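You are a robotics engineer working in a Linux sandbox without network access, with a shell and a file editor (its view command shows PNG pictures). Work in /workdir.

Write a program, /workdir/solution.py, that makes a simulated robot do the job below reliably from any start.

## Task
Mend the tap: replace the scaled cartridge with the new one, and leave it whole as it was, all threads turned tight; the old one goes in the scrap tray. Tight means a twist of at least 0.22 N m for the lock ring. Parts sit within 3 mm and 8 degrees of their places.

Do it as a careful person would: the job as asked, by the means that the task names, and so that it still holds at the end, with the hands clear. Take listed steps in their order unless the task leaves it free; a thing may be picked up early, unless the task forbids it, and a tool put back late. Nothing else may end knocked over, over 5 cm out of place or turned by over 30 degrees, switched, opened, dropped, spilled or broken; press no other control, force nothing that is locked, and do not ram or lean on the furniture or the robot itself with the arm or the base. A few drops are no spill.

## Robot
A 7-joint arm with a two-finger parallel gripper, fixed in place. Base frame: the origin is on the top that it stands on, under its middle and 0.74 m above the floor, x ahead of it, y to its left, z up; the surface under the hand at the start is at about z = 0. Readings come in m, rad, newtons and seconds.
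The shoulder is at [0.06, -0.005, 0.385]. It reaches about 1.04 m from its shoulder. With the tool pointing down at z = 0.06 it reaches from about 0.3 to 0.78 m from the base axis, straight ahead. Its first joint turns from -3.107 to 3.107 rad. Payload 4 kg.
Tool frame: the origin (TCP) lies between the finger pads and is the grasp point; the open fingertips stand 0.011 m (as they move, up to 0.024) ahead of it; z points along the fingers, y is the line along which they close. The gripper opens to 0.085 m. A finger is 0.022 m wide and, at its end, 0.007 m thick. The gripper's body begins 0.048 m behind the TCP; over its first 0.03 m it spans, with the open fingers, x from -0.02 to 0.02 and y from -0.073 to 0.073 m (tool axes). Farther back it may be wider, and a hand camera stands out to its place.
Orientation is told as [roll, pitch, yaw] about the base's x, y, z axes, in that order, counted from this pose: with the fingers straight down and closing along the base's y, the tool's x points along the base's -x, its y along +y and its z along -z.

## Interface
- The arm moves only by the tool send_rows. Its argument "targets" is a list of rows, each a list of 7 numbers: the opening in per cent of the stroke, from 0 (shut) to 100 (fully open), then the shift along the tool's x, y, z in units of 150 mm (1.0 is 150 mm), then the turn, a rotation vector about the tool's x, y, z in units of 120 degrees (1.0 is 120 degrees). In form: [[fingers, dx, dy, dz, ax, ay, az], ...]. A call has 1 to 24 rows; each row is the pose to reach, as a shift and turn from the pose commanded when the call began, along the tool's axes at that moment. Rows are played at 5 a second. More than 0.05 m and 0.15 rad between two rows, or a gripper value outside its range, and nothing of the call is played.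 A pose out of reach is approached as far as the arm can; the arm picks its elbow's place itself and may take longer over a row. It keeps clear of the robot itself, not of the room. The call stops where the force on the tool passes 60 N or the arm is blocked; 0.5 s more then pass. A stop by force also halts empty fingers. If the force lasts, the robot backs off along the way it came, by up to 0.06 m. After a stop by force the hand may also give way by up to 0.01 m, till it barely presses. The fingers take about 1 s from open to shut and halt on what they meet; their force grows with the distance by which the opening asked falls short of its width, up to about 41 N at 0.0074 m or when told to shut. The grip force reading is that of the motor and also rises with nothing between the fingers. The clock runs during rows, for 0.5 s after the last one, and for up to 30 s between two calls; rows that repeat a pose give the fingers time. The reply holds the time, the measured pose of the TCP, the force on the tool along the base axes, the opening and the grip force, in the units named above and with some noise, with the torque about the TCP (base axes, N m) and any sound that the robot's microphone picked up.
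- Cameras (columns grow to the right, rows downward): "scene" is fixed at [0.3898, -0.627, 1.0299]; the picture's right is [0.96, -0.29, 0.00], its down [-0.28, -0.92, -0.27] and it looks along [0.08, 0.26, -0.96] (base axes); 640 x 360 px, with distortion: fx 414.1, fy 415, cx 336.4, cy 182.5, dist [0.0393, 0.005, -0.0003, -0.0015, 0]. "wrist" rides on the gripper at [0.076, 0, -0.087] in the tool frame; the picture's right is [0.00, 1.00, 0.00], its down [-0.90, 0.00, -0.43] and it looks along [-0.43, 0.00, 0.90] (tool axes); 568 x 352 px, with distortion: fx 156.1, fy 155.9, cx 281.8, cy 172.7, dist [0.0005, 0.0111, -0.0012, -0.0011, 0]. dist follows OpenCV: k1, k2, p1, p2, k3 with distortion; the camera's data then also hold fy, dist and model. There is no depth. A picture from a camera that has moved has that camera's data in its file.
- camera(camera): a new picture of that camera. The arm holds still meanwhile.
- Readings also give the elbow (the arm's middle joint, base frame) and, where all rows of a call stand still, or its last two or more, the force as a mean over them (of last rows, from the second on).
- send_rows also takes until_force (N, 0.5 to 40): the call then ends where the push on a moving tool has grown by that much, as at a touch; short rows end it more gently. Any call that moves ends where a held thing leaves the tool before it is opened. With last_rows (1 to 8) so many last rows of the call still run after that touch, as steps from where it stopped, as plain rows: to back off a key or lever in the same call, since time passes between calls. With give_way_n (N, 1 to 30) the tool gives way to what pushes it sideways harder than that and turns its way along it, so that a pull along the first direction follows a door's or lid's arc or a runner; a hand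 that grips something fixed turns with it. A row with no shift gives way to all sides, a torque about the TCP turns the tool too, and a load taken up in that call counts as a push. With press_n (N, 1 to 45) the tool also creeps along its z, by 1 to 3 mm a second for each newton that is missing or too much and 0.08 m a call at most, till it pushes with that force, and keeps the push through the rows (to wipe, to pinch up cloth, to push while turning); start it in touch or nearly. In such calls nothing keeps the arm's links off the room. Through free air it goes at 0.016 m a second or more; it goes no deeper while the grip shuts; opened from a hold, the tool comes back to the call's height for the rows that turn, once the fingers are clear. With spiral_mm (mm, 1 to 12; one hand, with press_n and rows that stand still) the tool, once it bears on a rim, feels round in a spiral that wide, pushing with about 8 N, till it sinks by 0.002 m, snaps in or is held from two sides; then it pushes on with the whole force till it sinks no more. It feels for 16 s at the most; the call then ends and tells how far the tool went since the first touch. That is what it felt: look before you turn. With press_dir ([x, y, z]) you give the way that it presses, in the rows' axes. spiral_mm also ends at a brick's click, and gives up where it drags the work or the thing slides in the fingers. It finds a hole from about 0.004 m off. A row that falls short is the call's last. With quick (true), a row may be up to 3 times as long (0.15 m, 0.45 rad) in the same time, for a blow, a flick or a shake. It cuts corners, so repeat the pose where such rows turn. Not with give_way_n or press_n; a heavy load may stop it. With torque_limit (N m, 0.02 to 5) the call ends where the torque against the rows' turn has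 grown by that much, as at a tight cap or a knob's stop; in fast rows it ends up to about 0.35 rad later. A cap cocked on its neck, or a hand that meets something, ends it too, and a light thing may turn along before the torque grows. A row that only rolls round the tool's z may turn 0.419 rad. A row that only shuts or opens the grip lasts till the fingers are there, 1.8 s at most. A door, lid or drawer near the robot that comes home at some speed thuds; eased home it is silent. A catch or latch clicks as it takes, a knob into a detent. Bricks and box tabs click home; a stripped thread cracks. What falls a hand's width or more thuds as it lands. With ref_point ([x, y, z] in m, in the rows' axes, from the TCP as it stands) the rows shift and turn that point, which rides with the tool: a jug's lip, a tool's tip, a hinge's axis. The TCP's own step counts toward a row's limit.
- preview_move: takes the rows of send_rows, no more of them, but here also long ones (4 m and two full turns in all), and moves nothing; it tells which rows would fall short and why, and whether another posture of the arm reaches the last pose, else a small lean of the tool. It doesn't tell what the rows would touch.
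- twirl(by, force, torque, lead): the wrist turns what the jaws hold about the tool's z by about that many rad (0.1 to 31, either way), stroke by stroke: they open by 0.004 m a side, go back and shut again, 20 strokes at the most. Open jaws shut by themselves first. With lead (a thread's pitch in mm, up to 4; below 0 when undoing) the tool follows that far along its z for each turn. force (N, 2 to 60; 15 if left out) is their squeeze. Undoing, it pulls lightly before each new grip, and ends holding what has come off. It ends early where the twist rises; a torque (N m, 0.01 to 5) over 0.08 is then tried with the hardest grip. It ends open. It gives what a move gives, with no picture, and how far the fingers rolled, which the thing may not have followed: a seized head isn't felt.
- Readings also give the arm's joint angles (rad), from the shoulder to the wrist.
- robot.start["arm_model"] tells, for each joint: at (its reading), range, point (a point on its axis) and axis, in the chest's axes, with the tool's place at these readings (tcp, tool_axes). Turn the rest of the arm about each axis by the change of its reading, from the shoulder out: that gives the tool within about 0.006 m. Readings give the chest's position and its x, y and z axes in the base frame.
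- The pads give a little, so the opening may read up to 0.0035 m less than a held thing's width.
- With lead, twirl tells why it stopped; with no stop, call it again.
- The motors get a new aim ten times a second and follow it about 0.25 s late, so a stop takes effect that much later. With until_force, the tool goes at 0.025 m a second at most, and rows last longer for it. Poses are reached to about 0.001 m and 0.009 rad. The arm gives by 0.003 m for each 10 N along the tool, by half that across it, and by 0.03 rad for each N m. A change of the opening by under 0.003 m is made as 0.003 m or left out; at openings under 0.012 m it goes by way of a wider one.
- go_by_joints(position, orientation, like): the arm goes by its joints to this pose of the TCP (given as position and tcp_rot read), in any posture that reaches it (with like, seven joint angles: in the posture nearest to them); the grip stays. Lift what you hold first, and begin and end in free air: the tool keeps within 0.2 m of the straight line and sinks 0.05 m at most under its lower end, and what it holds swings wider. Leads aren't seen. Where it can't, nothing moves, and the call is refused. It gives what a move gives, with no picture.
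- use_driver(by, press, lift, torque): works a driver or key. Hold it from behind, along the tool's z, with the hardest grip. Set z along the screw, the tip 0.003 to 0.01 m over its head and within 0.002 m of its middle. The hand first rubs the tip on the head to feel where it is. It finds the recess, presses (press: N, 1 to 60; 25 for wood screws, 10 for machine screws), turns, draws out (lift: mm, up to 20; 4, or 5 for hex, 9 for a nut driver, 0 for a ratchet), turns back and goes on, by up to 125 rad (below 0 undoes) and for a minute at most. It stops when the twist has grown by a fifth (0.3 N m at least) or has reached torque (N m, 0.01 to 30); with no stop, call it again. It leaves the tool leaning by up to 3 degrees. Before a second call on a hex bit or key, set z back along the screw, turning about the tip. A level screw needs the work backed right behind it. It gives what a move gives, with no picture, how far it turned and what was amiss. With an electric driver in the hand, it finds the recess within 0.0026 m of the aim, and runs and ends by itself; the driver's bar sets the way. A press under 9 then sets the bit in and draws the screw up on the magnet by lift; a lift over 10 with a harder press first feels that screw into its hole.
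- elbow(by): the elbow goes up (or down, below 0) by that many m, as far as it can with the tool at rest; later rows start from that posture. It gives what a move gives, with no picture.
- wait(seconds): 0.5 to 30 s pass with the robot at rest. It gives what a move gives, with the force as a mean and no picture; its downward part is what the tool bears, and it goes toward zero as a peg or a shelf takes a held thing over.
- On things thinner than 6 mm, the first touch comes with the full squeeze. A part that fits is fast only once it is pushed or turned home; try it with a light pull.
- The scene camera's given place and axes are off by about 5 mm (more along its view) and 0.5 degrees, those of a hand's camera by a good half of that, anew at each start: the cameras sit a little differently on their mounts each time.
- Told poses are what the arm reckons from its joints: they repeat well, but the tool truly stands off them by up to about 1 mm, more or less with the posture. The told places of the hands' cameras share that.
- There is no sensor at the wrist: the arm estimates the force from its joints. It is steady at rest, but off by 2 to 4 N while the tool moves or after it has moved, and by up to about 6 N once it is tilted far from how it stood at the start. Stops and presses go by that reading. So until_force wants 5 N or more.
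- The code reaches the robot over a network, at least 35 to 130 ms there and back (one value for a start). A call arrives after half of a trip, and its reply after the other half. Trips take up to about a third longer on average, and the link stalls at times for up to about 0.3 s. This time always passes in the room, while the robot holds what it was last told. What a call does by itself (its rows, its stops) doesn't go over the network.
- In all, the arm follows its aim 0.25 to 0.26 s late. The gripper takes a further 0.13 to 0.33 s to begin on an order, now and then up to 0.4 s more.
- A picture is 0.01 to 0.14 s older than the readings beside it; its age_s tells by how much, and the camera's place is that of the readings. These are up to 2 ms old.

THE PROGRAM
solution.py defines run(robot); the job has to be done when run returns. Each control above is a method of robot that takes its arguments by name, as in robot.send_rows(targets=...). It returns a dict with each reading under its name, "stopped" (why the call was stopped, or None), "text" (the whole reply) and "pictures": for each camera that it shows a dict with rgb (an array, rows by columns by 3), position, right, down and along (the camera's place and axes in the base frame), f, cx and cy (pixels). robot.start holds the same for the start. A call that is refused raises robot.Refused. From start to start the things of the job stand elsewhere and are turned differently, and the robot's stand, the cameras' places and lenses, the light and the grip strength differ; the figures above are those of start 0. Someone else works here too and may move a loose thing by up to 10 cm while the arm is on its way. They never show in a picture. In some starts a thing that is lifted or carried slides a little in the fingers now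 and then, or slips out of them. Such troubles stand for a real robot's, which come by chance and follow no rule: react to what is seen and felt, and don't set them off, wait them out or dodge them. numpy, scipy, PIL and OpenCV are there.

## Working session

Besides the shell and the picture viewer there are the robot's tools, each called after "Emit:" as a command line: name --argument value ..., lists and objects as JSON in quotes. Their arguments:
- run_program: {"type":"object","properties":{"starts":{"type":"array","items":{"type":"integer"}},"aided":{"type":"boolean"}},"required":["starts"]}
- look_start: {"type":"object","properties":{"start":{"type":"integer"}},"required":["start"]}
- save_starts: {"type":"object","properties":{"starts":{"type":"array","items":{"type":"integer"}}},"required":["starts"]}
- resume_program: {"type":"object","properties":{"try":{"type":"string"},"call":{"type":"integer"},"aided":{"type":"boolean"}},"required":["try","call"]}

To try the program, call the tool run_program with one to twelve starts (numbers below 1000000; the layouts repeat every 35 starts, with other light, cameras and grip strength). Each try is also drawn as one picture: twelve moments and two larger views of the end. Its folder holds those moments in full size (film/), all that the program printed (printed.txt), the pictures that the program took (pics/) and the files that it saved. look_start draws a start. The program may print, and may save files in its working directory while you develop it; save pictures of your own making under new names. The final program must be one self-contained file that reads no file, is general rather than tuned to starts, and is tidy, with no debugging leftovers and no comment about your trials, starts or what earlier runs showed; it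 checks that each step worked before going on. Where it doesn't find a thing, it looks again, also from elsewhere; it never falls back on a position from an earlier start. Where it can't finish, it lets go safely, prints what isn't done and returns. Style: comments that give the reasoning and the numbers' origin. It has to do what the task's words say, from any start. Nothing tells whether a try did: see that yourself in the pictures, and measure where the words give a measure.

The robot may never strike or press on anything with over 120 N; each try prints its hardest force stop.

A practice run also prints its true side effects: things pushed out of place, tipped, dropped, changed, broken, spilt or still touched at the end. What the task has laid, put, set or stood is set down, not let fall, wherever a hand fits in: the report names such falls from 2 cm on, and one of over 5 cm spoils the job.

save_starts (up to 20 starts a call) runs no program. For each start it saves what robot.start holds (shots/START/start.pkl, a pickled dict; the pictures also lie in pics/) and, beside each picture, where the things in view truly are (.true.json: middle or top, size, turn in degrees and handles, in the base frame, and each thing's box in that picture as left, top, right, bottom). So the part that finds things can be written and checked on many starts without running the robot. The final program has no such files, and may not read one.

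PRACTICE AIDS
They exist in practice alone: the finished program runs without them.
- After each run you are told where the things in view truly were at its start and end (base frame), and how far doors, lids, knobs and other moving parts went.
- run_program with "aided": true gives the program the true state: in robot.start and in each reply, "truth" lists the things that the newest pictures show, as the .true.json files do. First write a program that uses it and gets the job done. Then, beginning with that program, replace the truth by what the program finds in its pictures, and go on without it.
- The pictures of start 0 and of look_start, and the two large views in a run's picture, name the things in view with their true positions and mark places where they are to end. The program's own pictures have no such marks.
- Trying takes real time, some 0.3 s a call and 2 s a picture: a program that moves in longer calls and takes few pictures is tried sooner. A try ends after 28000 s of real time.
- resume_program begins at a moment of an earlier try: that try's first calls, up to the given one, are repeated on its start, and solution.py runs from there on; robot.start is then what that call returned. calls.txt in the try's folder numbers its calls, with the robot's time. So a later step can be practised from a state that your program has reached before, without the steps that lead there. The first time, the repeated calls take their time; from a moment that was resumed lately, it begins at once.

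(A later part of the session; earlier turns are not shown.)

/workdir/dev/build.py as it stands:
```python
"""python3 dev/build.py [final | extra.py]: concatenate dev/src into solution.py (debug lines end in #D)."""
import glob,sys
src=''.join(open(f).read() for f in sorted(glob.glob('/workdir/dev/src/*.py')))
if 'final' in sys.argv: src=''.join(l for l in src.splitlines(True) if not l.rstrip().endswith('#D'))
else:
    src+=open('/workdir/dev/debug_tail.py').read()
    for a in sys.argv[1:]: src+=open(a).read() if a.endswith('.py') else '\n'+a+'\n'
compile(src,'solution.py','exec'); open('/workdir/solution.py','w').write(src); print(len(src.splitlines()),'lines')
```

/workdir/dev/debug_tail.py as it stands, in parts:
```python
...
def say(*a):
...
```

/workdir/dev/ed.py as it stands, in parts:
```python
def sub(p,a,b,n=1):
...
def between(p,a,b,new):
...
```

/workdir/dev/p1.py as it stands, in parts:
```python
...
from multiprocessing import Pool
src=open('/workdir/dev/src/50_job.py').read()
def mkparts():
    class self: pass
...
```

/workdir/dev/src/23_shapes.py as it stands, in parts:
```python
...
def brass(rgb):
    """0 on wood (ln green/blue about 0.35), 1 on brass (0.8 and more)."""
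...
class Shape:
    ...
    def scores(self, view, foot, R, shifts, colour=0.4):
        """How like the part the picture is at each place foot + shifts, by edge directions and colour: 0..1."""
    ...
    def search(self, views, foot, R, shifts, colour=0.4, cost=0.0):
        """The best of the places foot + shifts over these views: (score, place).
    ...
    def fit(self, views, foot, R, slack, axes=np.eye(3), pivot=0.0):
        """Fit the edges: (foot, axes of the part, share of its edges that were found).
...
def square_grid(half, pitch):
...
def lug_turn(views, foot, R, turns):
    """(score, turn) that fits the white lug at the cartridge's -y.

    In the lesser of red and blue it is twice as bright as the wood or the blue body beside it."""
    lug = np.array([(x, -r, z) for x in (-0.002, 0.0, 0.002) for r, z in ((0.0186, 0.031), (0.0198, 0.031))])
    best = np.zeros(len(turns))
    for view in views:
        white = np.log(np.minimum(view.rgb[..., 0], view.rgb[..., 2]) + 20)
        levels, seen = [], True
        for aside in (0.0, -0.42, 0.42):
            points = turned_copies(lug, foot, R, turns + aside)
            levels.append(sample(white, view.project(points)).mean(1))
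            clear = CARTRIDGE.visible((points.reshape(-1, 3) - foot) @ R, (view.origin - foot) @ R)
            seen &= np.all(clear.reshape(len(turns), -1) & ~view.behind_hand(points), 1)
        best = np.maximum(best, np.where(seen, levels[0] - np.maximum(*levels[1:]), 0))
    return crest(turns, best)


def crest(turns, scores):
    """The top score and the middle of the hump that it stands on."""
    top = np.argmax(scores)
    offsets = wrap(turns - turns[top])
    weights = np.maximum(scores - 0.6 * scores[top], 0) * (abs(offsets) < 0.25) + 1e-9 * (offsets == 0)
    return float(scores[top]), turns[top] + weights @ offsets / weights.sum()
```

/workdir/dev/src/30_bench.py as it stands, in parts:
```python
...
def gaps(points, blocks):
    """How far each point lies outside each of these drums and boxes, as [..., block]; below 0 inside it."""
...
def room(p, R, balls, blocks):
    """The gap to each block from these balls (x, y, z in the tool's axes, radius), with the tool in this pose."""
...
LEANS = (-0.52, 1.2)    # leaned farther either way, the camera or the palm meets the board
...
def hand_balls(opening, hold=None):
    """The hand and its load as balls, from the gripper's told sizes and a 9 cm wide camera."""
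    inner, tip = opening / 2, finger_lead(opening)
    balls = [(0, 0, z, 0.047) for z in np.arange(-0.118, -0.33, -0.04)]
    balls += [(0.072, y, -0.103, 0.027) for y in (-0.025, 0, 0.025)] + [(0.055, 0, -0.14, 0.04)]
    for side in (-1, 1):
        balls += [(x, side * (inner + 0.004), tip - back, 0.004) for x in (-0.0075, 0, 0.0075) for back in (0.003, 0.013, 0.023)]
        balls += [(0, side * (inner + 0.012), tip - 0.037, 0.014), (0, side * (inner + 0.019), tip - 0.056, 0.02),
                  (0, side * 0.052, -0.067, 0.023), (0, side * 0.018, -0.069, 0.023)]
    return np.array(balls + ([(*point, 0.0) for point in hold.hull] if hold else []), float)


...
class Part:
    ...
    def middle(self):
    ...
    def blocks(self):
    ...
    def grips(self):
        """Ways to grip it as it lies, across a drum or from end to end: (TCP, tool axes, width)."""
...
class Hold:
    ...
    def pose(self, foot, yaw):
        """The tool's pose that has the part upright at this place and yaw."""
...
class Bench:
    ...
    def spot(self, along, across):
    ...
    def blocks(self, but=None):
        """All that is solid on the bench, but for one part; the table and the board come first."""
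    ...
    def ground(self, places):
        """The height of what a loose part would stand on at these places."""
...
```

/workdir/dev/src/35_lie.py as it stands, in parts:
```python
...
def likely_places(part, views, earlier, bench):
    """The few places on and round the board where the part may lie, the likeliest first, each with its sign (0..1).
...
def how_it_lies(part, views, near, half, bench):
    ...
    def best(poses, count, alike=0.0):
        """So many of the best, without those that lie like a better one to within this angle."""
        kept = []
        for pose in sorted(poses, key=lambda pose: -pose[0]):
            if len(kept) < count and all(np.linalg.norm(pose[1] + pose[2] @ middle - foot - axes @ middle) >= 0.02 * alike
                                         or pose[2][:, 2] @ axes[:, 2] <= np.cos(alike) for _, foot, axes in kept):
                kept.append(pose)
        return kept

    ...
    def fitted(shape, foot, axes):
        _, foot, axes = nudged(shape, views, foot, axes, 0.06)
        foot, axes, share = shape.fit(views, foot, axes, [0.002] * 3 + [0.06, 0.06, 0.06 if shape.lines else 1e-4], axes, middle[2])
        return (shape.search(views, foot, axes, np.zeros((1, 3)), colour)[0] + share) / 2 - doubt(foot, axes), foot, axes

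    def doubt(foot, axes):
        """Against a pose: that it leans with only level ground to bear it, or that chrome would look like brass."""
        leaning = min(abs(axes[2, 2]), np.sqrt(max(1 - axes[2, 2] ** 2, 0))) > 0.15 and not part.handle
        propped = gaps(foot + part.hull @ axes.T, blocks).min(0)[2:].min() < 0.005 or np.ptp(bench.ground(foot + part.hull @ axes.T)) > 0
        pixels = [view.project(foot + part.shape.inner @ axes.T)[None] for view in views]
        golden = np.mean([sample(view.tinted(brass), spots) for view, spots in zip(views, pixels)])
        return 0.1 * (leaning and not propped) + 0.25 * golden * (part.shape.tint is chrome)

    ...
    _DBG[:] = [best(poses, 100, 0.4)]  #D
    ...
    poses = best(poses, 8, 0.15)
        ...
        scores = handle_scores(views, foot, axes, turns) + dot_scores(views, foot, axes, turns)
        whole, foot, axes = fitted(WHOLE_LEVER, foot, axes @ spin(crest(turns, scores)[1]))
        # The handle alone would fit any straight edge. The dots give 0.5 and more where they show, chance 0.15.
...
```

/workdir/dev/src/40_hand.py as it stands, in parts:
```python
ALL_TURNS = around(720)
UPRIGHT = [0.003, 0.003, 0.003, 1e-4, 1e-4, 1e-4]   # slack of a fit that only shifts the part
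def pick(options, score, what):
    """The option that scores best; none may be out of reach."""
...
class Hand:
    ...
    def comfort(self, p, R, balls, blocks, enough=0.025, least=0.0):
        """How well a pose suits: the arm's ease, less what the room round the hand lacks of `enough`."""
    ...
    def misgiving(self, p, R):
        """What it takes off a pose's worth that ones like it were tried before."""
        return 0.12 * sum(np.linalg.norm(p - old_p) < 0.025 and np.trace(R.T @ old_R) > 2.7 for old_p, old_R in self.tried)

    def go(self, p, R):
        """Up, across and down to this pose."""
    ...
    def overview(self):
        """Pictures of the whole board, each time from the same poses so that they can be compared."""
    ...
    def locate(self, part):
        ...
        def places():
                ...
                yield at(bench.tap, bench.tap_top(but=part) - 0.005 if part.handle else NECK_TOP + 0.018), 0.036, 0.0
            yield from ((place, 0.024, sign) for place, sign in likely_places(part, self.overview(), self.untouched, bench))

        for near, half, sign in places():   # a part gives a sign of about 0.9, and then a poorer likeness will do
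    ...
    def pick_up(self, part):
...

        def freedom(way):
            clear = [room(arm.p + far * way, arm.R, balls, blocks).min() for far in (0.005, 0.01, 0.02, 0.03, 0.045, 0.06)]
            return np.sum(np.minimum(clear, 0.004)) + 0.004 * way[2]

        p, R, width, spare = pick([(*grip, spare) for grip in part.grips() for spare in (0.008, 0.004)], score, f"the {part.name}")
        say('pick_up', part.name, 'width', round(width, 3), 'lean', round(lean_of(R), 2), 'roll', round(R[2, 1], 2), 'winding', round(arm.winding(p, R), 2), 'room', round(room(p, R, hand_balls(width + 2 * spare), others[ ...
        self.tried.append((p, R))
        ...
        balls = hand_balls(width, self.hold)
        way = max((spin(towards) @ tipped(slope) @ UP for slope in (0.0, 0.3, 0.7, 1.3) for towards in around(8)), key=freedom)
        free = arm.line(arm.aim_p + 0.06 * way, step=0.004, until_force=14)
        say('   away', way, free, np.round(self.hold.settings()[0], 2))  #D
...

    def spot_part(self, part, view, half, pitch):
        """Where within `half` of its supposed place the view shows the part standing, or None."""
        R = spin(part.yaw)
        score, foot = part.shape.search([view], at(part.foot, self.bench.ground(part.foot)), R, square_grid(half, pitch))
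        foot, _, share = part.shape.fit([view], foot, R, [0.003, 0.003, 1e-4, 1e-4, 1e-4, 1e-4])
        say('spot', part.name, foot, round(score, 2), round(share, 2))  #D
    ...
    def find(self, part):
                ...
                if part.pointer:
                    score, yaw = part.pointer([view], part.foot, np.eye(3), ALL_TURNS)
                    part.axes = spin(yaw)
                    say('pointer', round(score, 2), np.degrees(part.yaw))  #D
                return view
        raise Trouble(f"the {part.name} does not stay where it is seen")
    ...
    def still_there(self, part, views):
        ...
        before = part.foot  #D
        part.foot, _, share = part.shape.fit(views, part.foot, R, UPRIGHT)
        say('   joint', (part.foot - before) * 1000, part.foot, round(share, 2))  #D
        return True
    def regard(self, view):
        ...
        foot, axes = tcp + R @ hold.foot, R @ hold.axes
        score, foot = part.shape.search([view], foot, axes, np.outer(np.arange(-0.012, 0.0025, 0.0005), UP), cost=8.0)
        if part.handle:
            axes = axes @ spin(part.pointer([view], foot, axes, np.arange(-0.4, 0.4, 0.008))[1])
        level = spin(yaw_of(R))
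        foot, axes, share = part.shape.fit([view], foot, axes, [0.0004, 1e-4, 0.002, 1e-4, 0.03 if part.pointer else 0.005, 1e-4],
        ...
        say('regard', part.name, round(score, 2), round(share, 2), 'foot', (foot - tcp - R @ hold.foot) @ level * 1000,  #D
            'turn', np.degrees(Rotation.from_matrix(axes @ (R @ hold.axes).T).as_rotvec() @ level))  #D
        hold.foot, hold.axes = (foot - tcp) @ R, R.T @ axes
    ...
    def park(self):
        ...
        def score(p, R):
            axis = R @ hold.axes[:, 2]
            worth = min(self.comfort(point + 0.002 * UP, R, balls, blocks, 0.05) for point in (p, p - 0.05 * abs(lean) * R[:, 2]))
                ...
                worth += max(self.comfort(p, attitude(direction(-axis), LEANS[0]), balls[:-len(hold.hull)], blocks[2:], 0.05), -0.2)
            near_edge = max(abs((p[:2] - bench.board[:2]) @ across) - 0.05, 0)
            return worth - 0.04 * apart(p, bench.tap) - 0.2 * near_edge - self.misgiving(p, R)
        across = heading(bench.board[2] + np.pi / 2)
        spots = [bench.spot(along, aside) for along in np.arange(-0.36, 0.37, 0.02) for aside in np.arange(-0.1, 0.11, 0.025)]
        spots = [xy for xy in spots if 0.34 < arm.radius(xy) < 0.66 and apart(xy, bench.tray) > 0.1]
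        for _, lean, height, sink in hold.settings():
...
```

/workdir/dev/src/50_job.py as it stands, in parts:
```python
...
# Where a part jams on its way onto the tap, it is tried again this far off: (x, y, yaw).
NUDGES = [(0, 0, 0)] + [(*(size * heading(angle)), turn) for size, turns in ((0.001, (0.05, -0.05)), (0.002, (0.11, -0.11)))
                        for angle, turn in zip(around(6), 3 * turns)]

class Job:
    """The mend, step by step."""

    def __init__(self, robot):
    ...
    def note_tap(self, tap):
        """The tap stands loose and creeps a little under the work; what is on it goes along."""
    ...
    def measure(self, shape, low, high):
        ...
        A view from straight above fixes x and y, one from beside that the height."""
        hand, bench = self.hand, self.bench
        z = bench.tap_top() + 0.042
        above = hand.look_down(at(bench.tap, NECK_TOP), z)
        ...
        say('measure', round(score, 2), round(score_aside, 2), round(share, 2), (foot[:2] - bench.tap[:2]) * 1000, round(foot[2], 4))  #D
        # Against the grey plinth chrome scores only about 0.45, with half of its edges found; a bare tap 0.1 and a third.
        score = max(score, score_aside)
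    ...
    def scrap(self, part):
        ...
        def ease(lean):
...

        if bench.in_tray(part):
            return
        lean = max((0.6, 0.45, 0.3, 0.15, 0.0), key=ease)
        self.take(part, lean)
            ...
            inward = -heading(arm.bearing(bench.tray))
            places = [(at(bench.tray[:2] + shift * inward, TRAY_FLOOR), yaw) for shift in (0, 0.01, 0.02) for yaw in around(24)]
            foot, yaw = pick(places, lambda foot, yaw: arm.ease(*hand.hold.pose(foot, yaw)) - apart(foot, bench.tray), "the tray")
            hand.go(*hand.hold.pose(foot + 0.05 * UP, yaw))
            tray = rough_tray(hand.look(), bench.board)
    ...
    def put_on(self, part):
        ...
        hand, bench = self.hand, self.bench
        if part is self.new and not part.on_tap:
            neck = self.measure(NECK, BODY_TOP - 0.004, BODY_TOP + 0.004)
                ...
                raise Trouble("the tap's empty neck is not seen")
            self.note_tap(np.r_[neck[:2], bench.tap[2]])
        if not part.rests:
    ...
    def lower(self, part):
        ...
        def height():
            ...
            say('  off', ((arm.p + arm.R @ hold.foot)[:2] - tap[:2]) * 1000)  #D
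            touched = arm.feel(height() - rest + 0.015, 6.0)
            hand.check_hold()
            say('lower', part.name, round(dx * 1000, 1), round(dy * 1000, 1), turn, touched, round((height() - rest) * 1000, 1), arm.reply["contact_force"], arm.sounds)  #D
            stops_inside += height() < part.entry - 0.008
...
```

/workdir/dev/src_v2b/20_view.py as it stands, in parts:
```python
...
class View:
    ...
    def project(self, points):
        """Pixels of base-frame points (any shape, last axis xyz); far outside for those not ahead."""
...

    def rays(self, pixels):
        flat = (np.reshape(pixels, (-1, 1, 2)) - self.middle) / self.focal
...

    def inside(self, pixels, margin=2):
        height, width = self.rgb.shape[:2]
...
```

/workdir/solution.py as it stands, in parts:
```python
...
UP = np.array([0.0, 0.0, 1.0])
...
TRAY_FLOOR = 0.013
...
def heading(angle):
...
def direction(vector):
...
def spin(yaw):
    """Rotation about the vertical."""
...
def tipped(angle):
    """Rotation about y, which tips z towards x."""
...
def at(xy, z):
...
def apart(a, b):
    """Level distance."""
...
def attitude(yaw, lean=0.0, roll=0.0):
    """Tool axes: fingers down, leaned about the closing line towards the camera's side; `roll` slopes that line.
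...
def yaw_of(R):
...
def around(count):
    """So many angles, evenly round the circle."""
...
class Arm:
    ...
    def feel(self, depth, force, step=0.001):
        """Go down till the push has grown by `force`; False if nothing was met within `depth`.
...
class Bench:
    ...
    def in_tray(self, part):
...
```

```bash
cd /workdir && python3 - <<'E'
exec(open('/workdir/dev/ed.py').read())
between('20_view.py','    def rays(self','    def inside(','')
sub('40_hand.py','''                    score, yaw = part.pointer([view], part.foot, np.eye(3), ALL_TURNS)
                    part.axes = spin(yaw)
                    say('pointer', round(score, 2), np.degrees(part.yaw))  #D
''','''                    part.axes = spin(part.pointer([view], part.foot, np.eye(3), ALL_TURNS))
                    say('pointer', 1.0, np.degrees(part.yaw))  #D
''')
sub('40_hand.py',"np.arange(-0.4, 0.4, 0.008))[1])","np.arange(-0.4, 0.4, 0.008)))")
sub('35_lie.py',"spin(crest(turns, scores)[1])","spin(crest(turns, scores))")
sub('23_shapes.py','"""(score, turn) that fits the white lug','"""The turn that fits the white lug')
sub('23_shapes.py','"""The top score and the middle of the hump that it stands on."""','"""The turn at the middle of the hump that the top score stands on."""')
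sub('23_shapes.py',"return float(scores[top]), turns[top] + weights","return turns[top] + weights")
sub('40_hand.py','''        part.foot, _, share = part.shape.fit(views, part.foot, R, UPRIGHT)
        say('   joint', (part.foot - before) * 1000, part.foot, round(share, 2))  #D''','''        part.foot = part.shape.fit(views, part.foot, R, UPRIGHT)[0]
        say('   joint', (part.foot - before) * 1000, part.foot, 1.0)  #D''')
between('40_hand.py','''        score, foot = part.shape.search([view], foot, axes, np.outer''','''        if part.handle:''','''        foot = part.shape.search([view], foot, axes, np.outer(np.arange(-0.012, 0.0025, 0.0005), UP), cost=8.0)[1]
''')
between('40_hand.py','''        level = spin(yaw_of(R))''','''            'turn', np.deg''','''        slack, level = [0.0004, 1e-4, 0.002, 1e-4, 0.03 if part.pointer else 0.005, 1e-4], spin(yaw_of(R))
        foot, axes, _ = part.shape.fit([view], foot, axes, slack, level, part.tips + 0.008)
        say('regard', part.name, 1.0, round(_, 2), 'foot', (foot - tcp - R @ hold.foot) @ level * 1000,  #D
''')
sub('50_job.py','''        hand, bench = self.hand, self.bench
        if part is self.new and not part.on_tap:''','''        if part is self.new and not part.on_tap:''')
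sub('50_job.py',"self.note_tap(np.r_[neck[:2], bench.tap[2]])","self.note_tap(np.r_[neck[:2], self.bench.tap[2]])")
sub('50_job.py',"            touched = arm.feel(height() - rest + 0.015, 6.0)\n","            arm.feel(height() - rest + 0.015, 6.0)\n")
sub('50_job.py',"turn, touched, round((height()","turn, bool(arm.reply['stopped']), round((height()")
sub('30_bench.py','''        balls += [(x, side * (inner + 0.004), tip - back, 0.004) for x in (-0.0075, 0, 0.0075) for back in (0.003, 0.013, 0.023)]
''','''        balls += [(x, side * (inner + 0.004), tip - back, 0.004)
                  for x in (-0.0075, 0, 0.0075) for back in (0.003, 0.013, 0.023)]
''')
between('35_lie.py','''        kept = []''','''        return kept''','''        kept = []
        for score, foot, axes in sorted(poses, key=lambda pose: -pose[0]):
            if len(kept) < count and not any(np.linalg.norm(foot - p + (axes - R) @ middle) < 0.02 * alike
                                             and axes[:, 2] @ R[:, 2] > np.cos(alike) for _, p, R in kept):
                kept.append((score, foot, axes))
''')
between('35_lie.py','''        foot, axes, share = shape.fit(''','''        pixels = [view.project(foot + part.shape.inner''','''        slack = [0.002, 0.002, 0.002, 0.06, 0.06, 0.06 if shape.lines else 1e-4]
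        foot, axes, share = shape.fit(views, foot, axes, slack, axes, middle[2])
        likeness = shape.search(views, foot, axes, np.zeros((1, 3)), colour)[0]
        return (likeness + share) / 2 - doubt(foot, axes), foot, axes

    def doubt(foot, axes):
        """Against a pose: that it leans with only level ground to bear it, or that chrome would look like brass."""
        leaning = min(abs(axes[2, 2]), np.sqrt(max(1 - axes[2, 2] ** 2, 0))) > 0.15 and not part.handle
        hull = foot + part.hull @ axes.T
        propped = gaps(hull, blocks[2:]).min() < 0.005 or np.ptp(bench.ground(hull)) > 0
''')
sub('40_hand.py','''        return 0.12 * sum(np.linalg.norm(p - old_p) < 0.025 and np.trace(R.T @ old_R) > 2.7 for old_p, old_R in self.tried)
''','''        return 0.12 * sum(np.linalg.norm(p - q) < 0.025 and np.trace(R.T @ axes) > 2.7 for q, axes in self.tried)
''')
sub('40_hand.py','''            yield from ((place, 0.024, sign) for place, sign in likely_places(part, self.overview(), self.untouched, bench))
''','''            for place, sign in likely_places(part, self.overview(), self.untouched, bench):
                yield place, 0.024, sign
''')
sub('40_hand.py','''            clear = [room(arm.p + far * way, arm.R, balls, blocks).min() for far in (0.005, 0.01, 0.02, 0.03, 0.045, 0.06)]
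            return np.sum(np.minimum(clear, 0.004)) + 0.004 * way[2]
''','''            points = arm.p + np.outer((0.005, 0.01, 0.02, 0.03, 0.045, 0.06), way)
            return sum(min(room(point, arm.R, balls, blocks).min(), 0.004) for point in points) + 0.004 * way[2]
''')
sub('40_hand.py','''        p, R, width, spare = pick([(*grip, spare) for grip in part.grips() for spare in (0.008, 0.004)], score, f"the {part.name}")
''','''        grips = [(*grip, spare) for grip in part.grips() for spare in (0.008, 0.004)]   # spare: room inside each finger
        p, R, width, spare = pick(grips, score, f"the {part.name}")
''')
sub('40_hand.py','''        way = max((spin(towards) @ tipped(slope) @ UP for slope in (0.0, 0.3, 0.7, 1.3) for towards in around(8)), key=freedom)
''','''        ways = [spin(towards) @ tipped(slope) @ UP for slope in (0.0, 0.3, 0.7, 1.3) for towards in around(8)]
        way = max(ways, key=freedom)
''')
sub('40_hand.py','''        R = spin(part.yaw)
        score, foot = part.shape.search([view], at(part.foot, self.bench.ground(part.foot)), R, square_grid(half, pitch))
''','''        foot, R = at(part.foot, self.bench.ground(part.foot)), spin(part.yaw)
        score, foot = part.shape.search([view], foot, R, square_grid(half, pitch))
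''')
between('40_hand.py','''            axis = R @ hold.axes[:, 2]''','''            near_edge =''','''            axis, both = R @ hold.axes[:, 2], (p, p - 0.05 * abs(lean) * R[:, 2])     # there, and drawing back
            worth = min(self.comfort(point + 0.002 * UP, R, balls, blocks, 0.05) for point in both)
            if abs(axis[2]) < 0.5:      # from its side it is taken up again with the camera low over its top
                again = attitude(direction(-axis), LEANS[0])
                worth += max(self.comfort(p, again, balls[:-len(hold.hull)], blocks[2:], 0.05), -0.2)
''')
sub('40_hand.py','''        spots = [bench.spot(along, aside) for along in np.arange(-0.36, 0.37, 0.02) for aside in np.arange(-0.1, 0.11, 0.025)]
''','''        spots = [bench.spot(x, y) for x in np.arange(-0.36, 0.37, 0.02) for y in np.arange(-0.1, 0.11, 0.025)]
''')
between('50_job.py','NUDGES = ','\n\nclass Job','''NUDGES = [(0, 0, 0)] + [(*(size * heading(angle)), sense * turn) for size, turn in ((0.001, 0.05), (0.002, 0.11))
                        for angle, sense in zip(around(6), 3 * (1, -1))]
''')
sub('50_job.py',"# Against the grey plinth chrome scores only about 0.45, with half of its edges found; a bare tap 0.1 and a third.","# Over the grey plinth chrome scores only 0.45, with half of its edges found; a bare tap 0.1 and a third.")
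between('50_job.py','''            places = [(at(bench.tray[:2] + shift''','''            hand.go(*hand.hold.pose(foot + 0.05''','''            feet = [at(bench.tray[:2] + shift * inward, TRAY_FLOOR) for shift in (0, 0.01, 0.02)]
            foot, yaw = pick([(foot, yaw) for foot in feet for yaw in around(24)],
                             lambda foot, yaw: arm.ease(*hand.hold.pose(foot, yaw)) - apart(foot, bench.tray), "the tray")
''')
E
python3 dev/build.py final; python3 dev/lint.py; grep -n "pointer\|handle_turn" solution.py
```

```text
1964 lines
unused def run
1789 122                              lambda foot, yaw: arm.ease(*hand.hold.pose(foot, yaw)) - apart(foot, bench.tray), "the tray")
677:def handle_turn(views, foot, R, turns):
871:    pointer: object = None      # finds its yaw, unless it is round
1435:                if part.pointer:
1436:                    part.axes = spin(part.pointer([view], part.foot, np.eye(3), ALL_TURNS))
1492:            axes = axes @ spin(part.pointer([view], foot, axes, np.arange(-0.4, 0.4, 0.008)))
1493:        slack, level = [0.0004, 1e-4, 0.002, 1e-4, 0.03 if part.pointer else 0.005, 1e-4], spin(yaw_of(R))
1560:                          proud=0.002, pointer=handle_turn, handle=0.085)
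1568:                        seat=0.1225, pointer=lug_turn, on_tap=False)
1849:            aim(xy, height() + 0.003 * bool(tried), turn if part.pointer else 0.0)
```

```bash
cd /workdir && python3 - <<'E'
exec(open('/workdir/dev/ed.py').read())
between('50_job.py','''            foot, yaw = pick([(foot, yaw) for foot in feet''','''            hand.go(*hand.hold.pose(foot + 0.05''','''            foot, yaw = pick([(foot, yaw) for foot in feet for yaw in around(24)], worth, "the tray")
''')
sub('50_job.py','''        if bench.in_tray(part):
            return
        lean = max(''','''        def worth(foot, yaw):
            return arm.ease(*hand.hold.pose(foot, yaw)) - apart(foot, bench.tray)

        if bench.in_tray(part):
            return
        lean = max(''')
E
python3 dev/build.py final; python3 dev/lint.py; cp solution.py dev/solution_v2_final.py; cp -r dev/src dev/src_v2c
```

```text
1966 lines
unused def run
```

Emit:
run_program --starts '[401,402,403,404,405,406,407,408,409,410,411,412]'

```text
start 401: the program ran to its end; ended at 722 s after 497 calls; force stops 0; side effects: none; picture: runs/039_start401/film.png
truly, at the start (base frame, m): mixer tap middle [0.033, -0.507, 0.083], turned -59.0 degrees; cartridge middle [0.169, -0.616, 0.043], turned -142.0 degrees; dome shroud middle [0.048, -0.533, 0.158], turned -59.0 degrees; tap lever middle [0.032, -0.505, 0.188], turned -59.0 degrees; scrap tray top [0.266, -0.681, 0.013], turned -43.0 degrees; mixer tap leaflet middle [0.269, -0.267, 0.133], turned -34.0 degrees
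truly, at the end (base frame, m): mixer tap middle [0.033, -0.508, 0.083], turned -59.0 degrees; dome shroud middle [0.048, -0.533, 0.158], turned -59.0 degrees; tap lever middle [0.032, -0.506, 0.188], turned -59.0 degrees; scaled cartridge middle [0.268, -0.681, 0.047], turned -45.0 degrees; scrap tray top [0.266, -0.681, 0.013], turned -43.0 degrees; mixer tap kit board middle [0.02, -0.475, 0.005], turned -43.0 degrees; scrap tray middle [0.266, -0.681, 0.023], turned -43.0 degrees; mixer tap leaflet middle [0.269, -0.267, 0.133], turned -34.0 degrees
The tap is mended, and the scaled cartridge stands in the tray.

start 402: the program ran to its end; ended at 931 s after 620 calls; force stops 0; side effects: none; picture: runs/039_start402/film.png
truly, at the start (base frame, m): mixer tap middle [0.335, -0.391, 0.083], turned 10.0 degrees; cartridge middle [0.603, -0.483, 0.043], turned 84.0 degrees; dome shroud middle [0.365, -0.386, 0.158], turned 10.0 degrees; tap lever middle [0.333, -0.392, 0.188], turned 10.0 degrees; scrap tray top [0.735, -0.361, 0.013], turned 1.0 degrees
truly, at the end (base frame, m): mixer tap middle [0.335, -0.391, 0.083], turned 10.0 degrees; dome shroud middle [0.364, -0.386, 0.158], turned 10.0 degrees; tap lever middle [0.333, -0.391, 0.188], turned 10.0 degrees; scaled cartridge middle [0.737, -0.364, 0.047], turned 27.0 degrees; scrap tray top [0.735, -0.361, 0.013], turned 1.0 degrees; mixer tap kit board middle [0.416, -0.387, 0.005], turned 1.0 degrees; mixer tap leaflet middle [0.443, -0.054, 0.133], turned 10.0 degrees
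take the lock ring off: the lock ring slipped out of the fingers
The tap is mended, and the scaled cartridge stands in the tray.

start 403: the program ran to its end; ended at 1302 s after 657 calls; force stops 0; side effects: mixer lever on the floor; picture: runs/039_start403/film.png
truly, at the start (base frame, m): mixer tap middle [0.248, -0.302, 0.083], turned 20.0 degrees; cartridge middle [0.447, -0.382, 0.043], turned -102.0 degrees; dome shroud middle [0.276, -0.292, 0.158], turned 20.0 degrees; tap lever middle [0.246, -0.303, 0.188], turned 20.0 degrees; scrap tray top [0.498, -0.263, 0.013], turned 92.0 degrees; mixer tap leaflet middle [0.412, 0.018, 0.133], turned -3.0 degrees; scrap tray middle [0.498, -0.263, 0.023], turned 92.0 degrees
truly, at the end (base frame, m): mixer tap middle [0.248, -0.302, 0.083], turned 20.0 degrees; cartridge middle [0.447, -0.382, 0.043], turned -102.0 degrees; dome shroud middle [0.276, -0.292, 0.158], turned 20.0 degrees; tap lever middle [0.541, -0.577, -0.722], turned 145.0 degrees; scaled cartridge middle [0.277, -0.293, 0.157], turned 20.0 degrees; scrap tray top [0.498, -0.263, 0.013], turned 92.0 degrees; wax tin middle [-0.335, -0.22, 0.01], turned 0.0 degrees; yellow carton middle [-0.415, -0.185, 0.009], turned 6.0 degrees
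take the lever off: the lever slipped out of the fingers
take the lever off: the lever is nowhere to be seen
take the lever off: the lever is nowhere to be seen
take the lever off: the lever is nowhere to be seen
take the lever off: the lever is nowhere to be seen
take the lever off: the lever is nowhere to be seen
take the lever off: the lever is nowhere to be seen
take the lever off: the lever is nowhere to be seen
Not done: take the lever off; take the shroud off; take the lock ring off; put the scaled cartridge in the tray; put the new cartridge in; screw the lock ring tight; snap the shroud on; snap the lever on.

start 404: the program ran to its end; ended at 731 s after 485 calls; force stops 0; side effects: none; picture: runs/039_start404/film.png
truly, at the start (base frame, m): mixer tap middle [0.241, -0.319, 0.083], turned -9.0 degrees; cartridge middle [0.465, -0.33, 0.043], turned -54.0 degrees; dome shroud middle [0.27, -0.323, 0.158], turned -9.0 degrees; tap lever middle [0.239, -0.318, 0.188], turned -9.0 degrees; scrap tray top [0.657, -0.312, 0.013], turned -1.0 degrees; mixer tap kit board middle [0.336, -0.324, 0.005], turned -1.0 degrees
truly, at the end (base frame, m): mixer tap middle [0.241, -0.319, 0.083], turned -9.0 degrees; dome shroud middle [0.271, -0.324, 0.158], turned -9.0 degrees; tap lever middle [0.239, -0.319, 0.188], turned -9.0 degrees; scaled cartridge middle [0.651, -0.31, 0.047], turned 29.0 degrees; scrap tray top [0.657, -0.312, 0.013], turned -1.0 degrees; mixer tap kit board middle [0.336, -0.324, 0.005], turned -1.0 degrees; mixer tap leaflet middle [0.393, -0.005, 0.133], turned -1.0 degrees
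The tap is mended, and the scaled cartridge stands in the tray.

start 405: the program ran to its end; ended at 715 s after 478 calls; force stops 0; side effects: none; picture: runs/039_start405/film.png
truly, at the start (base frame, m): mixer tap middle [0.053, -0.474, 0.083], turned -55.0 degrees; cartridge middle [0.176, -0.629, 0.043], turned -129.0 degrees; dome shroud middle [0.071, -0.499, 0.158], turned -55.0 degrees; tap lever middle [0.052, -0.473, 0.188], turned -55.0 degrees; scrap tray top [0.29, -0.724, 0.013], turned -46.0 degrees; mixer tap kit board middle [0.053, -0.508, 0.005], turned -46.0 degrees
truly, at the end (base frame, m): mixer tap middle [0.053, -0.475, 0.083], turned -55.0 degrees; dome shroud middle [0.071, -0.499, 0.158], turned -55.0 degrees; tap lever middle [0.052, -0.473, 0.188], turned -55.0 degrees; scaled cartridge middle [0.292, -0.726, 0.047], turned -45.0 degrees; scrap tray top [0.29, -0.724, 0.013], turned -46.0 degrees; mixer tap kit board middle [0.053, -0.508, 0.005], turned -46.0 degrees; mixer tap leaflet middle [0.309, -0.267, 0.133], turned -28.0 degrees; scrap tray middle [0.29, -0.724, 0.023], turned -46.0 degrees
The tap is mended, and the scaled cartridge stands in the tray.

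start 406: the program ran to its end; ended at 822 s after 544 calls; force stops 0; side effects: none; picture: runs/039_start406/film.png
truly, at the start (base frame, m): mixer tap middle [0.386, 0.295, 0.083], turned 89.0 degrees; cartridge middle [0.393, 0.467, 0.043], turned -60.0 degrees; dome shroud middle [0.387, 0.325, 0.158], turned 89.0 degrees; tap lever middle [0.386, 0.292, 0.188], turned 89.0 degrees; scrap tray top [0.356, 0.685, 0.013], turned 91.0 degrees; mixer tap leaflet middle [0.048, 0.473, 0.133], turned 93.0 degrees
truly, at the end (base frame, m): mixer tap middle [0.387, 0.295, 0.083], turned 89.0 degrees; dome shroud middle [0.387, 0.325, 0.158], turned 89.0 degrees; tap lever middle [0.386, 0.293, 0.188], turned 88.0 degrees; scaled cartridge middle [0.355, 0.68, 0.047], turned 90.0 degrees; scrap tray top [0.357, 0.685, 0.013], turned 91.0 degrees; mixer tap kit board middle [0.383, 0.366, 0.005], turned 91.0 degrees; mixer tap leaflet middle [0.048, 0.473, 0.133], turned 93.0 degrees
The tap is mended, and the scaled cartridge stands in the tray.

start 407: the program ran to its end; ended at 923 s after 632 calls; force stops 0; side effects: none; picture: runs/039_start407/film.png
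truly, at the start (base frame, m): mixer tap middle [0.015, -0.539, 0.083], turned -42.0 degrees; cartridge middle [0.139, -0.678, 0.043], turned 84.0 degrees; dome shroud middle [0.037, -0.559, 0.158], turned -42.0 degrees; tap lever middle [0.013, -0.537, 0.188], turned -42.0 degrees; scrap tray top [0.261, -0.7, 0.013], turned -53.0 degrees; mixer tap leaflet middle [0.362, -0.362, 0.133], turned -39.0 degrees; mixer tap kit board middle [0.061, -0.528, 0.005], turned -46.0 degrees
truly, at the end (base frame, m): mixer tap middle [0.015, -0.539, 0.083], turned -42.0 degrees; dome shroud middle [0.038, -0.559, 0.158], turned -140.0 degrees; tap lever middle [0.013, -0.537, 0.188], turned -42.0 degrees; scaled cartridge middle [0.262, -0.698, 0.047], turned -14.0 degrees; scrap tray top [0.261, -0.7, 0.013], turned -53.0 degrees; mixer tap kit board middle [0.061, -0.528, 0.005], turned -46.0 degrees; scrap tray middle [0.261, -0.7, 0.023], turned -53.0 degrees; mixer tap leaflet middle [0.362, -0.362, 0.133], turned -39.0 degrees
take the lock ring off: the lock ring slipped out of the fingers
snap the shroud on: the shroud slipped out of the fingers
The tap is mended, and the scaled cartridge stands in the tray.

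start 408: the program ran to its end; ended at 730 s after 482 calls; force stops 0; side effects: none; picture: runs/039_start408/film.png
truly, at the start (base frame, m): mixer tap middle [0.626, -0.139, 0.083], turned 129.0 degrees; cartridge middle [0.688, 0.01, 0.043], turned -160.0 degrees; dome shroud middle [0.607, -0.116, 0.158], turned 129.0 degrees; tap lever middle [0.627, -0.141, 0.188], turned 129.0 degrees; scrap tray top [0.364, 0.129, 0.013], turned 136.0 degrees; scrap tray middle [0.364, 0.129, 0.023], turned 136.0 degrees
truly, at the end (base frame, m): mixer tap middle [0.626, -0.139, 0.083], turned 129.0 degrees; dome shroud middle [0.607, -0.116, 0.158], turned 130.0 degrees; tap lever middle [0.627, -0.141, 0.188], turned 129.0 degrees; scaled cartridge middle [0.364, 0.132, 0.047], turned 165.0 degrees; scrap tray top [0.364, 0.129, 0.013], turned 136.0 degrees; mixer tap kit board middle [0.608, -0.079, 0.005], turned 136.0 degrees; mixer tap leaflet middle [0.409, -0.305, 0.133], turned 139.0 degrees
The tap is mended, and the scaled cartridge stands in the tray.

start 409: the program ran to its end; ended at 729 s after 482 calls; force stops 0; side effects: none; picture: runs/039_start409/film.png
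truly, at the start (base frame, m): mixer tap middle [0.084, -0.55, 0.083], turned -53.0 degrees; cartridge middle [0.232, -0.661, 0.043], turned -76.0 degrees; dome shroud middle [0.102, -0.574, 0.158], turned -53.0 degrees; tap lever middle [0.083, -0.548, 0.188], turned -53.0 degrees; scrap tray top [0.202, -0.839, 0.013], turned 111.0 degrees; mixer tap kit board middle [0.071, -0.573, 0.005], turned -45.0 degrees
truly, at the end (base frame, m): mixer tap middle [0.084, -0.55, 0.083], turned -53.0 degrees; dome shroud middle [0.102, -0.574, 0.158], turned -53.0 degrees; tap lever middle [0.082, -0.548, 0.188], turned -52.0 degrees; scaled cartridge middle [0.2, -0.84, 0.047], turned -45.0 degrees; scrap tray top [0.202, -0.839, 0.013], turned 111.0 degrees; mixer tap kit board middle [0.071, -0.573, 0.005], turned -45.0 degrees; mixer tap leaflet middle [0.31, -0.42, 0.133], turned -45.0 degrees; scrap tray middle [0.202, -0.839, 0.023], turned 111.0 degrees
The tap is mended, and the scaled cartridge stands in the tray.

start 410: the program ran to its end; ended at 729 s after 459 calls; force stops 0; side effects: none; picture: runs/039_start410/film.png
truly, at the start (base frame, m): mixer tap middle [0.364, 0.352, 0.083], turned 74.0 degrees; cartridge middle [0.386, 0.536, 0.043], turned 16.0 degrees; dome shroud middle [0.372, 0.381, 0.158], turned 74.0 degrees; tap lever middle [0.363, 0.35, 0.188], turned 74.0 degrees; scrap tray top [0.355, 0.769, 0.013], turned 91.0 degrees
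truly, at the end (base frame, m): mixer tap middle [0.364, 0.352, 0.083], turned 74.0 degrees; dome shroud middle [0.373, 0.381, 0.158], turned 74.0 degrees; tap lever middle [0.363, 0.35, 0.188], turned 73.0 degrees; scaled cartridge middle [0.36, 0.771, 0.047], turned 105.0 degrees; scrap tray top [0.355, 0.77, 0.013], turned 91.0 degrees; mixer tap kit board middle [0.379, 0.45, 0.005], turned 91.0 degrees; mixer tap leaflet middle [0.09, 0.4, 0.133], turned 95.0 degrees
The tap is mended, and the scaled cartridge stands in the tray.

start 411: the program ran to its end; ended at 750 s after 489 calls; force stops 0; side effects: none; picture: runs/039_start411/film.png
truly, at the start (base frame, m): mixer tap middle [0.311, 0.343, 0.083], turned 92.0 degrees; cartridge middle [0.258, 0.565, 0.043], turned 130.0 degrees; dome shroud middle [0.31, 0.373, 0.158], turned 92.0 degrees; tap lever middle [0.311, 0.341, 0.188], turned 92.0 degrees; scrap tray top [0.291, 0.737, 0.013], turned 90.0 degrees
truly, at the end (base frame, m): mixer tap middle [0.311, 0.343, 0.083], turned 91.0 degrees; dome shroud middle [0.31, 0.373, 0.158], turned 92.0 degrees; tap lever middle [0.311, 0.341, 0.188], turned 92.0 degrees; scaled cartridge middle [0.291, 0.736, 0.047], turned 105.0 degrees; scrap tray top [0.291, 0.737, 0.013], turned 90.0 degrees; mixer tap kit board middle [0.313, 0.417, 0.005], turned 90.0 degrees
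The tap is mended, and the scaled cartridge stands in the tray.

start 412: the program ran to its end; ended at 886 s after 529 calls; force stops 0; side effects: none; picture: runs/039_start412/film.png
truly, at the start (base frame, m): mixer tap middle [0.051, -0.494, 0.083], turned -52.0 degrees; cartridge middle [0.133, -0.658, 0.043], turned -43.0 degrees; dome shroud middle [0.07, -0.518, 0.158], turned -52.0 degrees; tap lever middle [0.05, -0.493, 0.188], turned -52.0 degrees; scrap tray top [0.201, -0.721, 0.013], turned -50.0 degrees; mixer tap kit board middle [0.023, -0.483, 0.005], turned -43.0 degrees
truly, at the end (base frame, m): mixer tap middle [0.051, -0.494, 0.083], turned -52.0 degrees; cartridge middle [0.133, -0.658, 0.043], turned -43.0 degrees; lock ring middle [0.294, -0.603, 0.017], turned -69.0 degrees; dome shroud middle [-0.23, -0.311, 0.022], turned -133.0 degrees; tap lever middle [-0.142, -0.332, 0.024], turned -88.0 degrees; scaled cartridge middle [-0.224, -0.216, 0.043], turned -113.0 degrees; scrap tray top [0.201, -0.721, 0.013], turned -50.0 degrees; wax tin middle [-0.357, 0.046, 0.01], turned -45.0 degrees
put the scaled cartridge in the tray: the scaled cartridge slipped out of the fingers
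put the scaled cartridge in the tray: the scaled cartridge slipped out of the fingers
put the scaled cartridge in the tray: the scaled cartridge slipped out of the fingers
put the scaled cartridge in the tray: the scaled cartridge slipped out of the fingers
put the scaled cartridge in the tray: the hand cannot get at the tray
put the scaled cartridge in the tray: the hand cannot get at the tray
put the scaled cartridge in the tray: the hand cannot get at the tray
put the scaled cartridge in the tray: the hand cannot get at the tray
Not done: put the scaled cartridge in the tray; put the new cartridge in; screw the lock ring tight; snap the shroud on; snap the lever on.
```

```bash
cd /workdir && python3 dev/build.py; grep -n "" runs/039_start403/calls.txt | sed -n 48,75p | cut -c1-200
```

```text
2099 lines
48:48 69.4 s camera
49:49 70.2 s send_rows
50:50 73.7 s send_rows
51:51 74.5 s send_rows
52:52 74.5 s camera
53:53 76.1 s send_rows
54:54 76.8 s send_rows
55:55 76.9 s camera
56:56 78.5 s send_rows
57:57 79.2 s send_rows
58:58 79.3 s camera
59:59 93.3 s send_rows
60:60 97.2 s send_rows
61:61 98.0 s send_rows
62:62 98.0 s camera
63:63 99.4 s send_rows
64:64 100.2 s send_rows
65:65 100.2 s camera
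66:66 102.2 s send_rows
67:67 103.3 s send_rows
68:68 104.1 s send_rows
69:69 106.5 s send_rows
70:70 107.2 s send_rows
71:71 108.0 s send_rows
72:72 108.7 s send_rows
73:73 109.5 s send_rows
74:74 110.2 s send_rows
75:75 111.0 s send_rows
```

Emit:
run_program --starts '[412]' --aided true

```text
start 412: the program ran to its end; ended at 930 s after 631 calls; force stops 0; side effects: none; picture: runs/040_start412/film.png
truly, at the start (base frame, m): mixer tap middle [0.051, -0.494, 0.083], turned -52.0 degrees; cartridge middle [0.133, -0.658, 0.043], turned -43.0 degrees; dome shroud middle [0.07, -0.518, 0.158], turned -52.0 degrees; tap lever middle [0.05, -0.493, 0.188], turned -52.0 degrees; scrap tray top [0.201, -0.721, 0.013], turned -50.0 degrees; mixer tap kit board middle [0.023, -0.483, 0.005], turned -43.0 degrees
truly, at the end (base frame, m): mixer tap middle [0.051, -0.494, 0.083], turned -52.0 degrees; dome shroud middle [0.07, -0.518, 0.158], turned -52.0 degrees; tap lever middle [0.05, -0.492, 0.188], turned -52.0 degrees; scaled cartridge middle [0.201, -0.723, 0.047], turned -41.0 degrees; scrap tray top [0.201, -0.721, 0.013], turned -50.0 degrees; mixer tap kit board middle [0.023, -0.483, 0.005], turned -43.0 degrees; scrap tray middle [0.201, -0.721, 0.023], turned -50.0 degrees; mixer tap leaflet middle [0.312, -0.294, 0.133], turned -29.0 degrees
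take the lever off: the lever slipped out of the fingers
The tap is mended, and the scaled cartridge stands in the tray.
```

View /workdir/runs/039_start412/film.png

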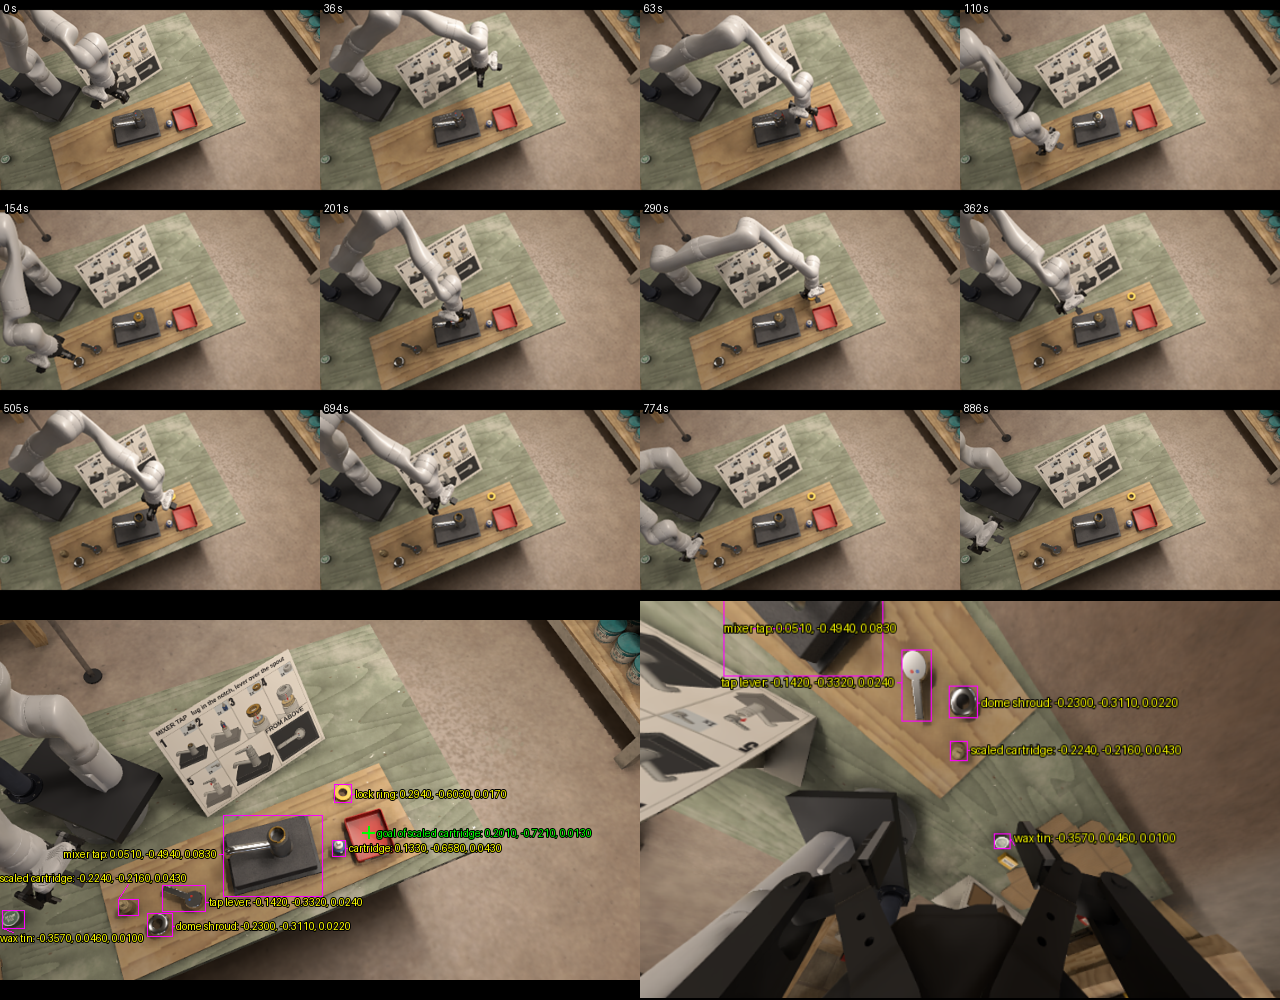

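```bash
cd /workdir && head -3 runs/039_start412/calls.txt; awk '{printf "%s:%s%s ", $1,int($2),substr($4,1,1)}' runs/039_start412/calls.txt | tr ' ' '\n' | sed -n 215,529p | grep -v 's$' | tr '\n' ' '; ls runs/039_start412; ls runs/039_start412/pics | wc -l; sed -n 75,90p runs/039_start403/calls.txt | tr '\n' ';'
```

```text
1 4.0 s send_rows
2 4.8 s send_rows
3 4.8 s camera
218:362c 221:364c 224:367c 227:369c 242:404c 245:406c 248:408c 251:411c 267:459c 270:461c 273:464c 276:466c 280:482c 283:485c 286:491c 289:496c 292:499c 295:502c 299:511c 302:515c 305:521c 308:523c 312:535c 316:542c 322:548c 334:571c 337:573c 340:576c 343:578c 347:592c 350:595c 353:601c 356:606c 359:609c 362:612c 366:621c 369:625c 372:631c 375:633c 379:645c 383:650c 385:652c 397:674c 400:676c 403:678c 406:681c 410:697c 413:699c 416:706c 419:711c 422:713c 425:716c 429:725c 433:730c 436:736c 439:738c 443:751c 447:755c 453:761c 465:782c 468:784c 471:787c 474:789c 478:804c 481:807c 484:813c 487:818c 490:821c 493:824c 497:833c 500:837c 503:843c 506:845c 510:858c 514:863c 518:867c calls.txt
film
film.png
pics
printed.txt
solution.py
216
75 111.0 s send_rows;76 113.0 s send_rows;77 114.9 s send_rows;78 116.3 s send_rows;79 117.5 s send_rows;80 121.1 s send_rows;81 123.5 s send_rows;82 124.8 s send_rows;83 129.6 s send_rows;84 130.4 s send_rows;85 130.4 s camera;86 131.4 s send_rows;87 136.3 s go_by_joints;88 138.2 s send_rows;89 138.9 s send_rows;90 139.0 s camera;
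```

```bash
cd /workdir && cat > solution.py <<'E'
def run(robot):
    s=robot.start; print(s['clock'],s['position'],s['tcp_rot'],s['opening'],s['stopped'],[l for l in s['text'].splitlines() if 'heard' in l])
E
```

```text
(no output)
```

Emit:
resume_program --try "runs/039_start403" --call 79

```text
start 403: the program ran to its end; ended at 118 s after 0 calls; force stops 0; side effects: mixer lever is still touched; picture: runs/041_start403/film.png
truly, at the start (base frame, m): mixer tap middle [0.248, -0.302, 0.083], turned 20.0 degrees; cartridge middle [0.447, -0.382, 0.043], turned -102.0 degrees; dome shroud middle [0.276, -0.292, 0.158], turned 20.0 degrees; tap lever middle [0.246, -0.303, 0.188], turned 20.0 degrees; scrap tray top [0.498, -0.263, 0.013], turned 92.0 degrees; mixer tap leaflet middle [0.412, 0.018, 0.133], turned -3.0 degrees; scrap tray middle [0.498, -0.263, 0.023], turned 92.0 degrees
truly, at the end (base frame, m): mixer tap middle [0.248, -0.302, 0.083], turned 20.0 degrees; cartridge middle [0.447, -0.382, 0.043], turned -102.0 degrees; dome shroud middle [0.276, -0.292, 0.158], turned 20.0 degrees; tap lever middle [0.247, -0.303, 0.229], turned 20.0 degrees; scaled cartridge middle [0.277, -0.293, 0.157], turned 20.0 degrees; scrap tray top [0.498, -0.263, 0.013], turned 92.0 degrees; mixer tap kit board middle [0.303, -0.314, 0.005], turned 0.0 degrees; scrap tray middle [0.498, -0.263, 0.023], turned 92.0 degrees; mixer tap leaflet middle [0.412, 0.018, 0.133], turned -3.0 degrees
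117.5 [0.2766, -0.292, 0.2396] [0.002, -0.004, -2.786] 0.0464 None []
```

Emit:
resume_program --try "runs/039_start403" --call 80

```text
start 403: the program ran to its end; ended at 121 s after 0 calls; force stops 0; side effects: mixer lever is still touched; picture: runs/042_start403/film.png
truly, at the start (base frame, m): mixer tap middle [0.248, -0.302, 0.083], turned 20.0 degrees; cartridge middle [0.447, -0.382, 0.043], turned -102.0 degrees; dome shroud middle [0.276, -0.292, 0.158], turned 20.0 degrees; tap lever middle [0.246, -0.303, 0.188], turned 20.0 degrees; scrap tray top [0.498, -0.263, 0.013], turned 92.0 degrees; mixer tap leaflet middle [0.412, 0.018, 0.133], turned -3.0 degrees; scrap tray middle [0.498, -0.263, 0.023], turned 92.0 degrees
truly, at the end (base frame, m): mixer tap middle [0.248, -0.302, 0.083], turned 20.0 degrees; cartridge middle [0.447, -0.382, 0.043], turned -102.0 degrees; dome shroud middle [0.276, -0.292, 0.158], turned 20.0 degrees; tap lever middle [0.001, -0.33, 0.129], turned -90.0 degrees; scaled cartridge middle [0.277, -0.293, 0.157], turned 20.0 degrees; scrap tray top [0.498, -0.263, 0.013], turned 92.0 degrees; mixer tap kit board middle [0.303, -0.314, 0.005], turned 0.0 degrees; wax tin middle [-0.335, -0.22, 0.01], turned 0.0 degrees
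121.0 [0.0012, -0.3624, 0.1397] [0.002, -0.006, 1.569] 0.0464 None []
```

```bash
cd /workdir && ls runs/039_start403/film runs/042_start403/film; grep -h -B3 -A3 "lever slipped" runs/040_start412/log.txt | cut -c1-170
```

```text
runs/039_start403/film:
00_0s.png
01_33s.png
02_69s.png
03_113s.png
04_177s.png
05_274s.png
06_371s.png
07_544s.png
08_760s.png
09_942s.png
10_1111s.png
11_1302s.png

runs/042_start403/film:
00_116s.png
01_116s.png
02_116s.png
03_116s.png
04_116s.png
05_116s.png
06_121s.png
07_121s.png
08_121s.png
09_121s.png
10_121s.png
11_121s.png
100 #19 off lever ['pop']
100 #19 park lever [-0.1402 -0.3622  0.0351] lean 0.0 winding 0.53 room 0.053
104 #19   !stopped stopped in row 8: the held thing left the tool; the commanded pose is now the measured one
104 #19 PRINT take the lever off: the lever slipped out of the fingers
112 #20       truth tap lever [-0.17, -0.363, 0.027] -105.0 88
112 #20       truth scaled cartridge [0.069, -0.519, 0.157] -52.0 0
119 #23       truth lock ring [0.07, -0.518, 0.155] -52.0 0
```

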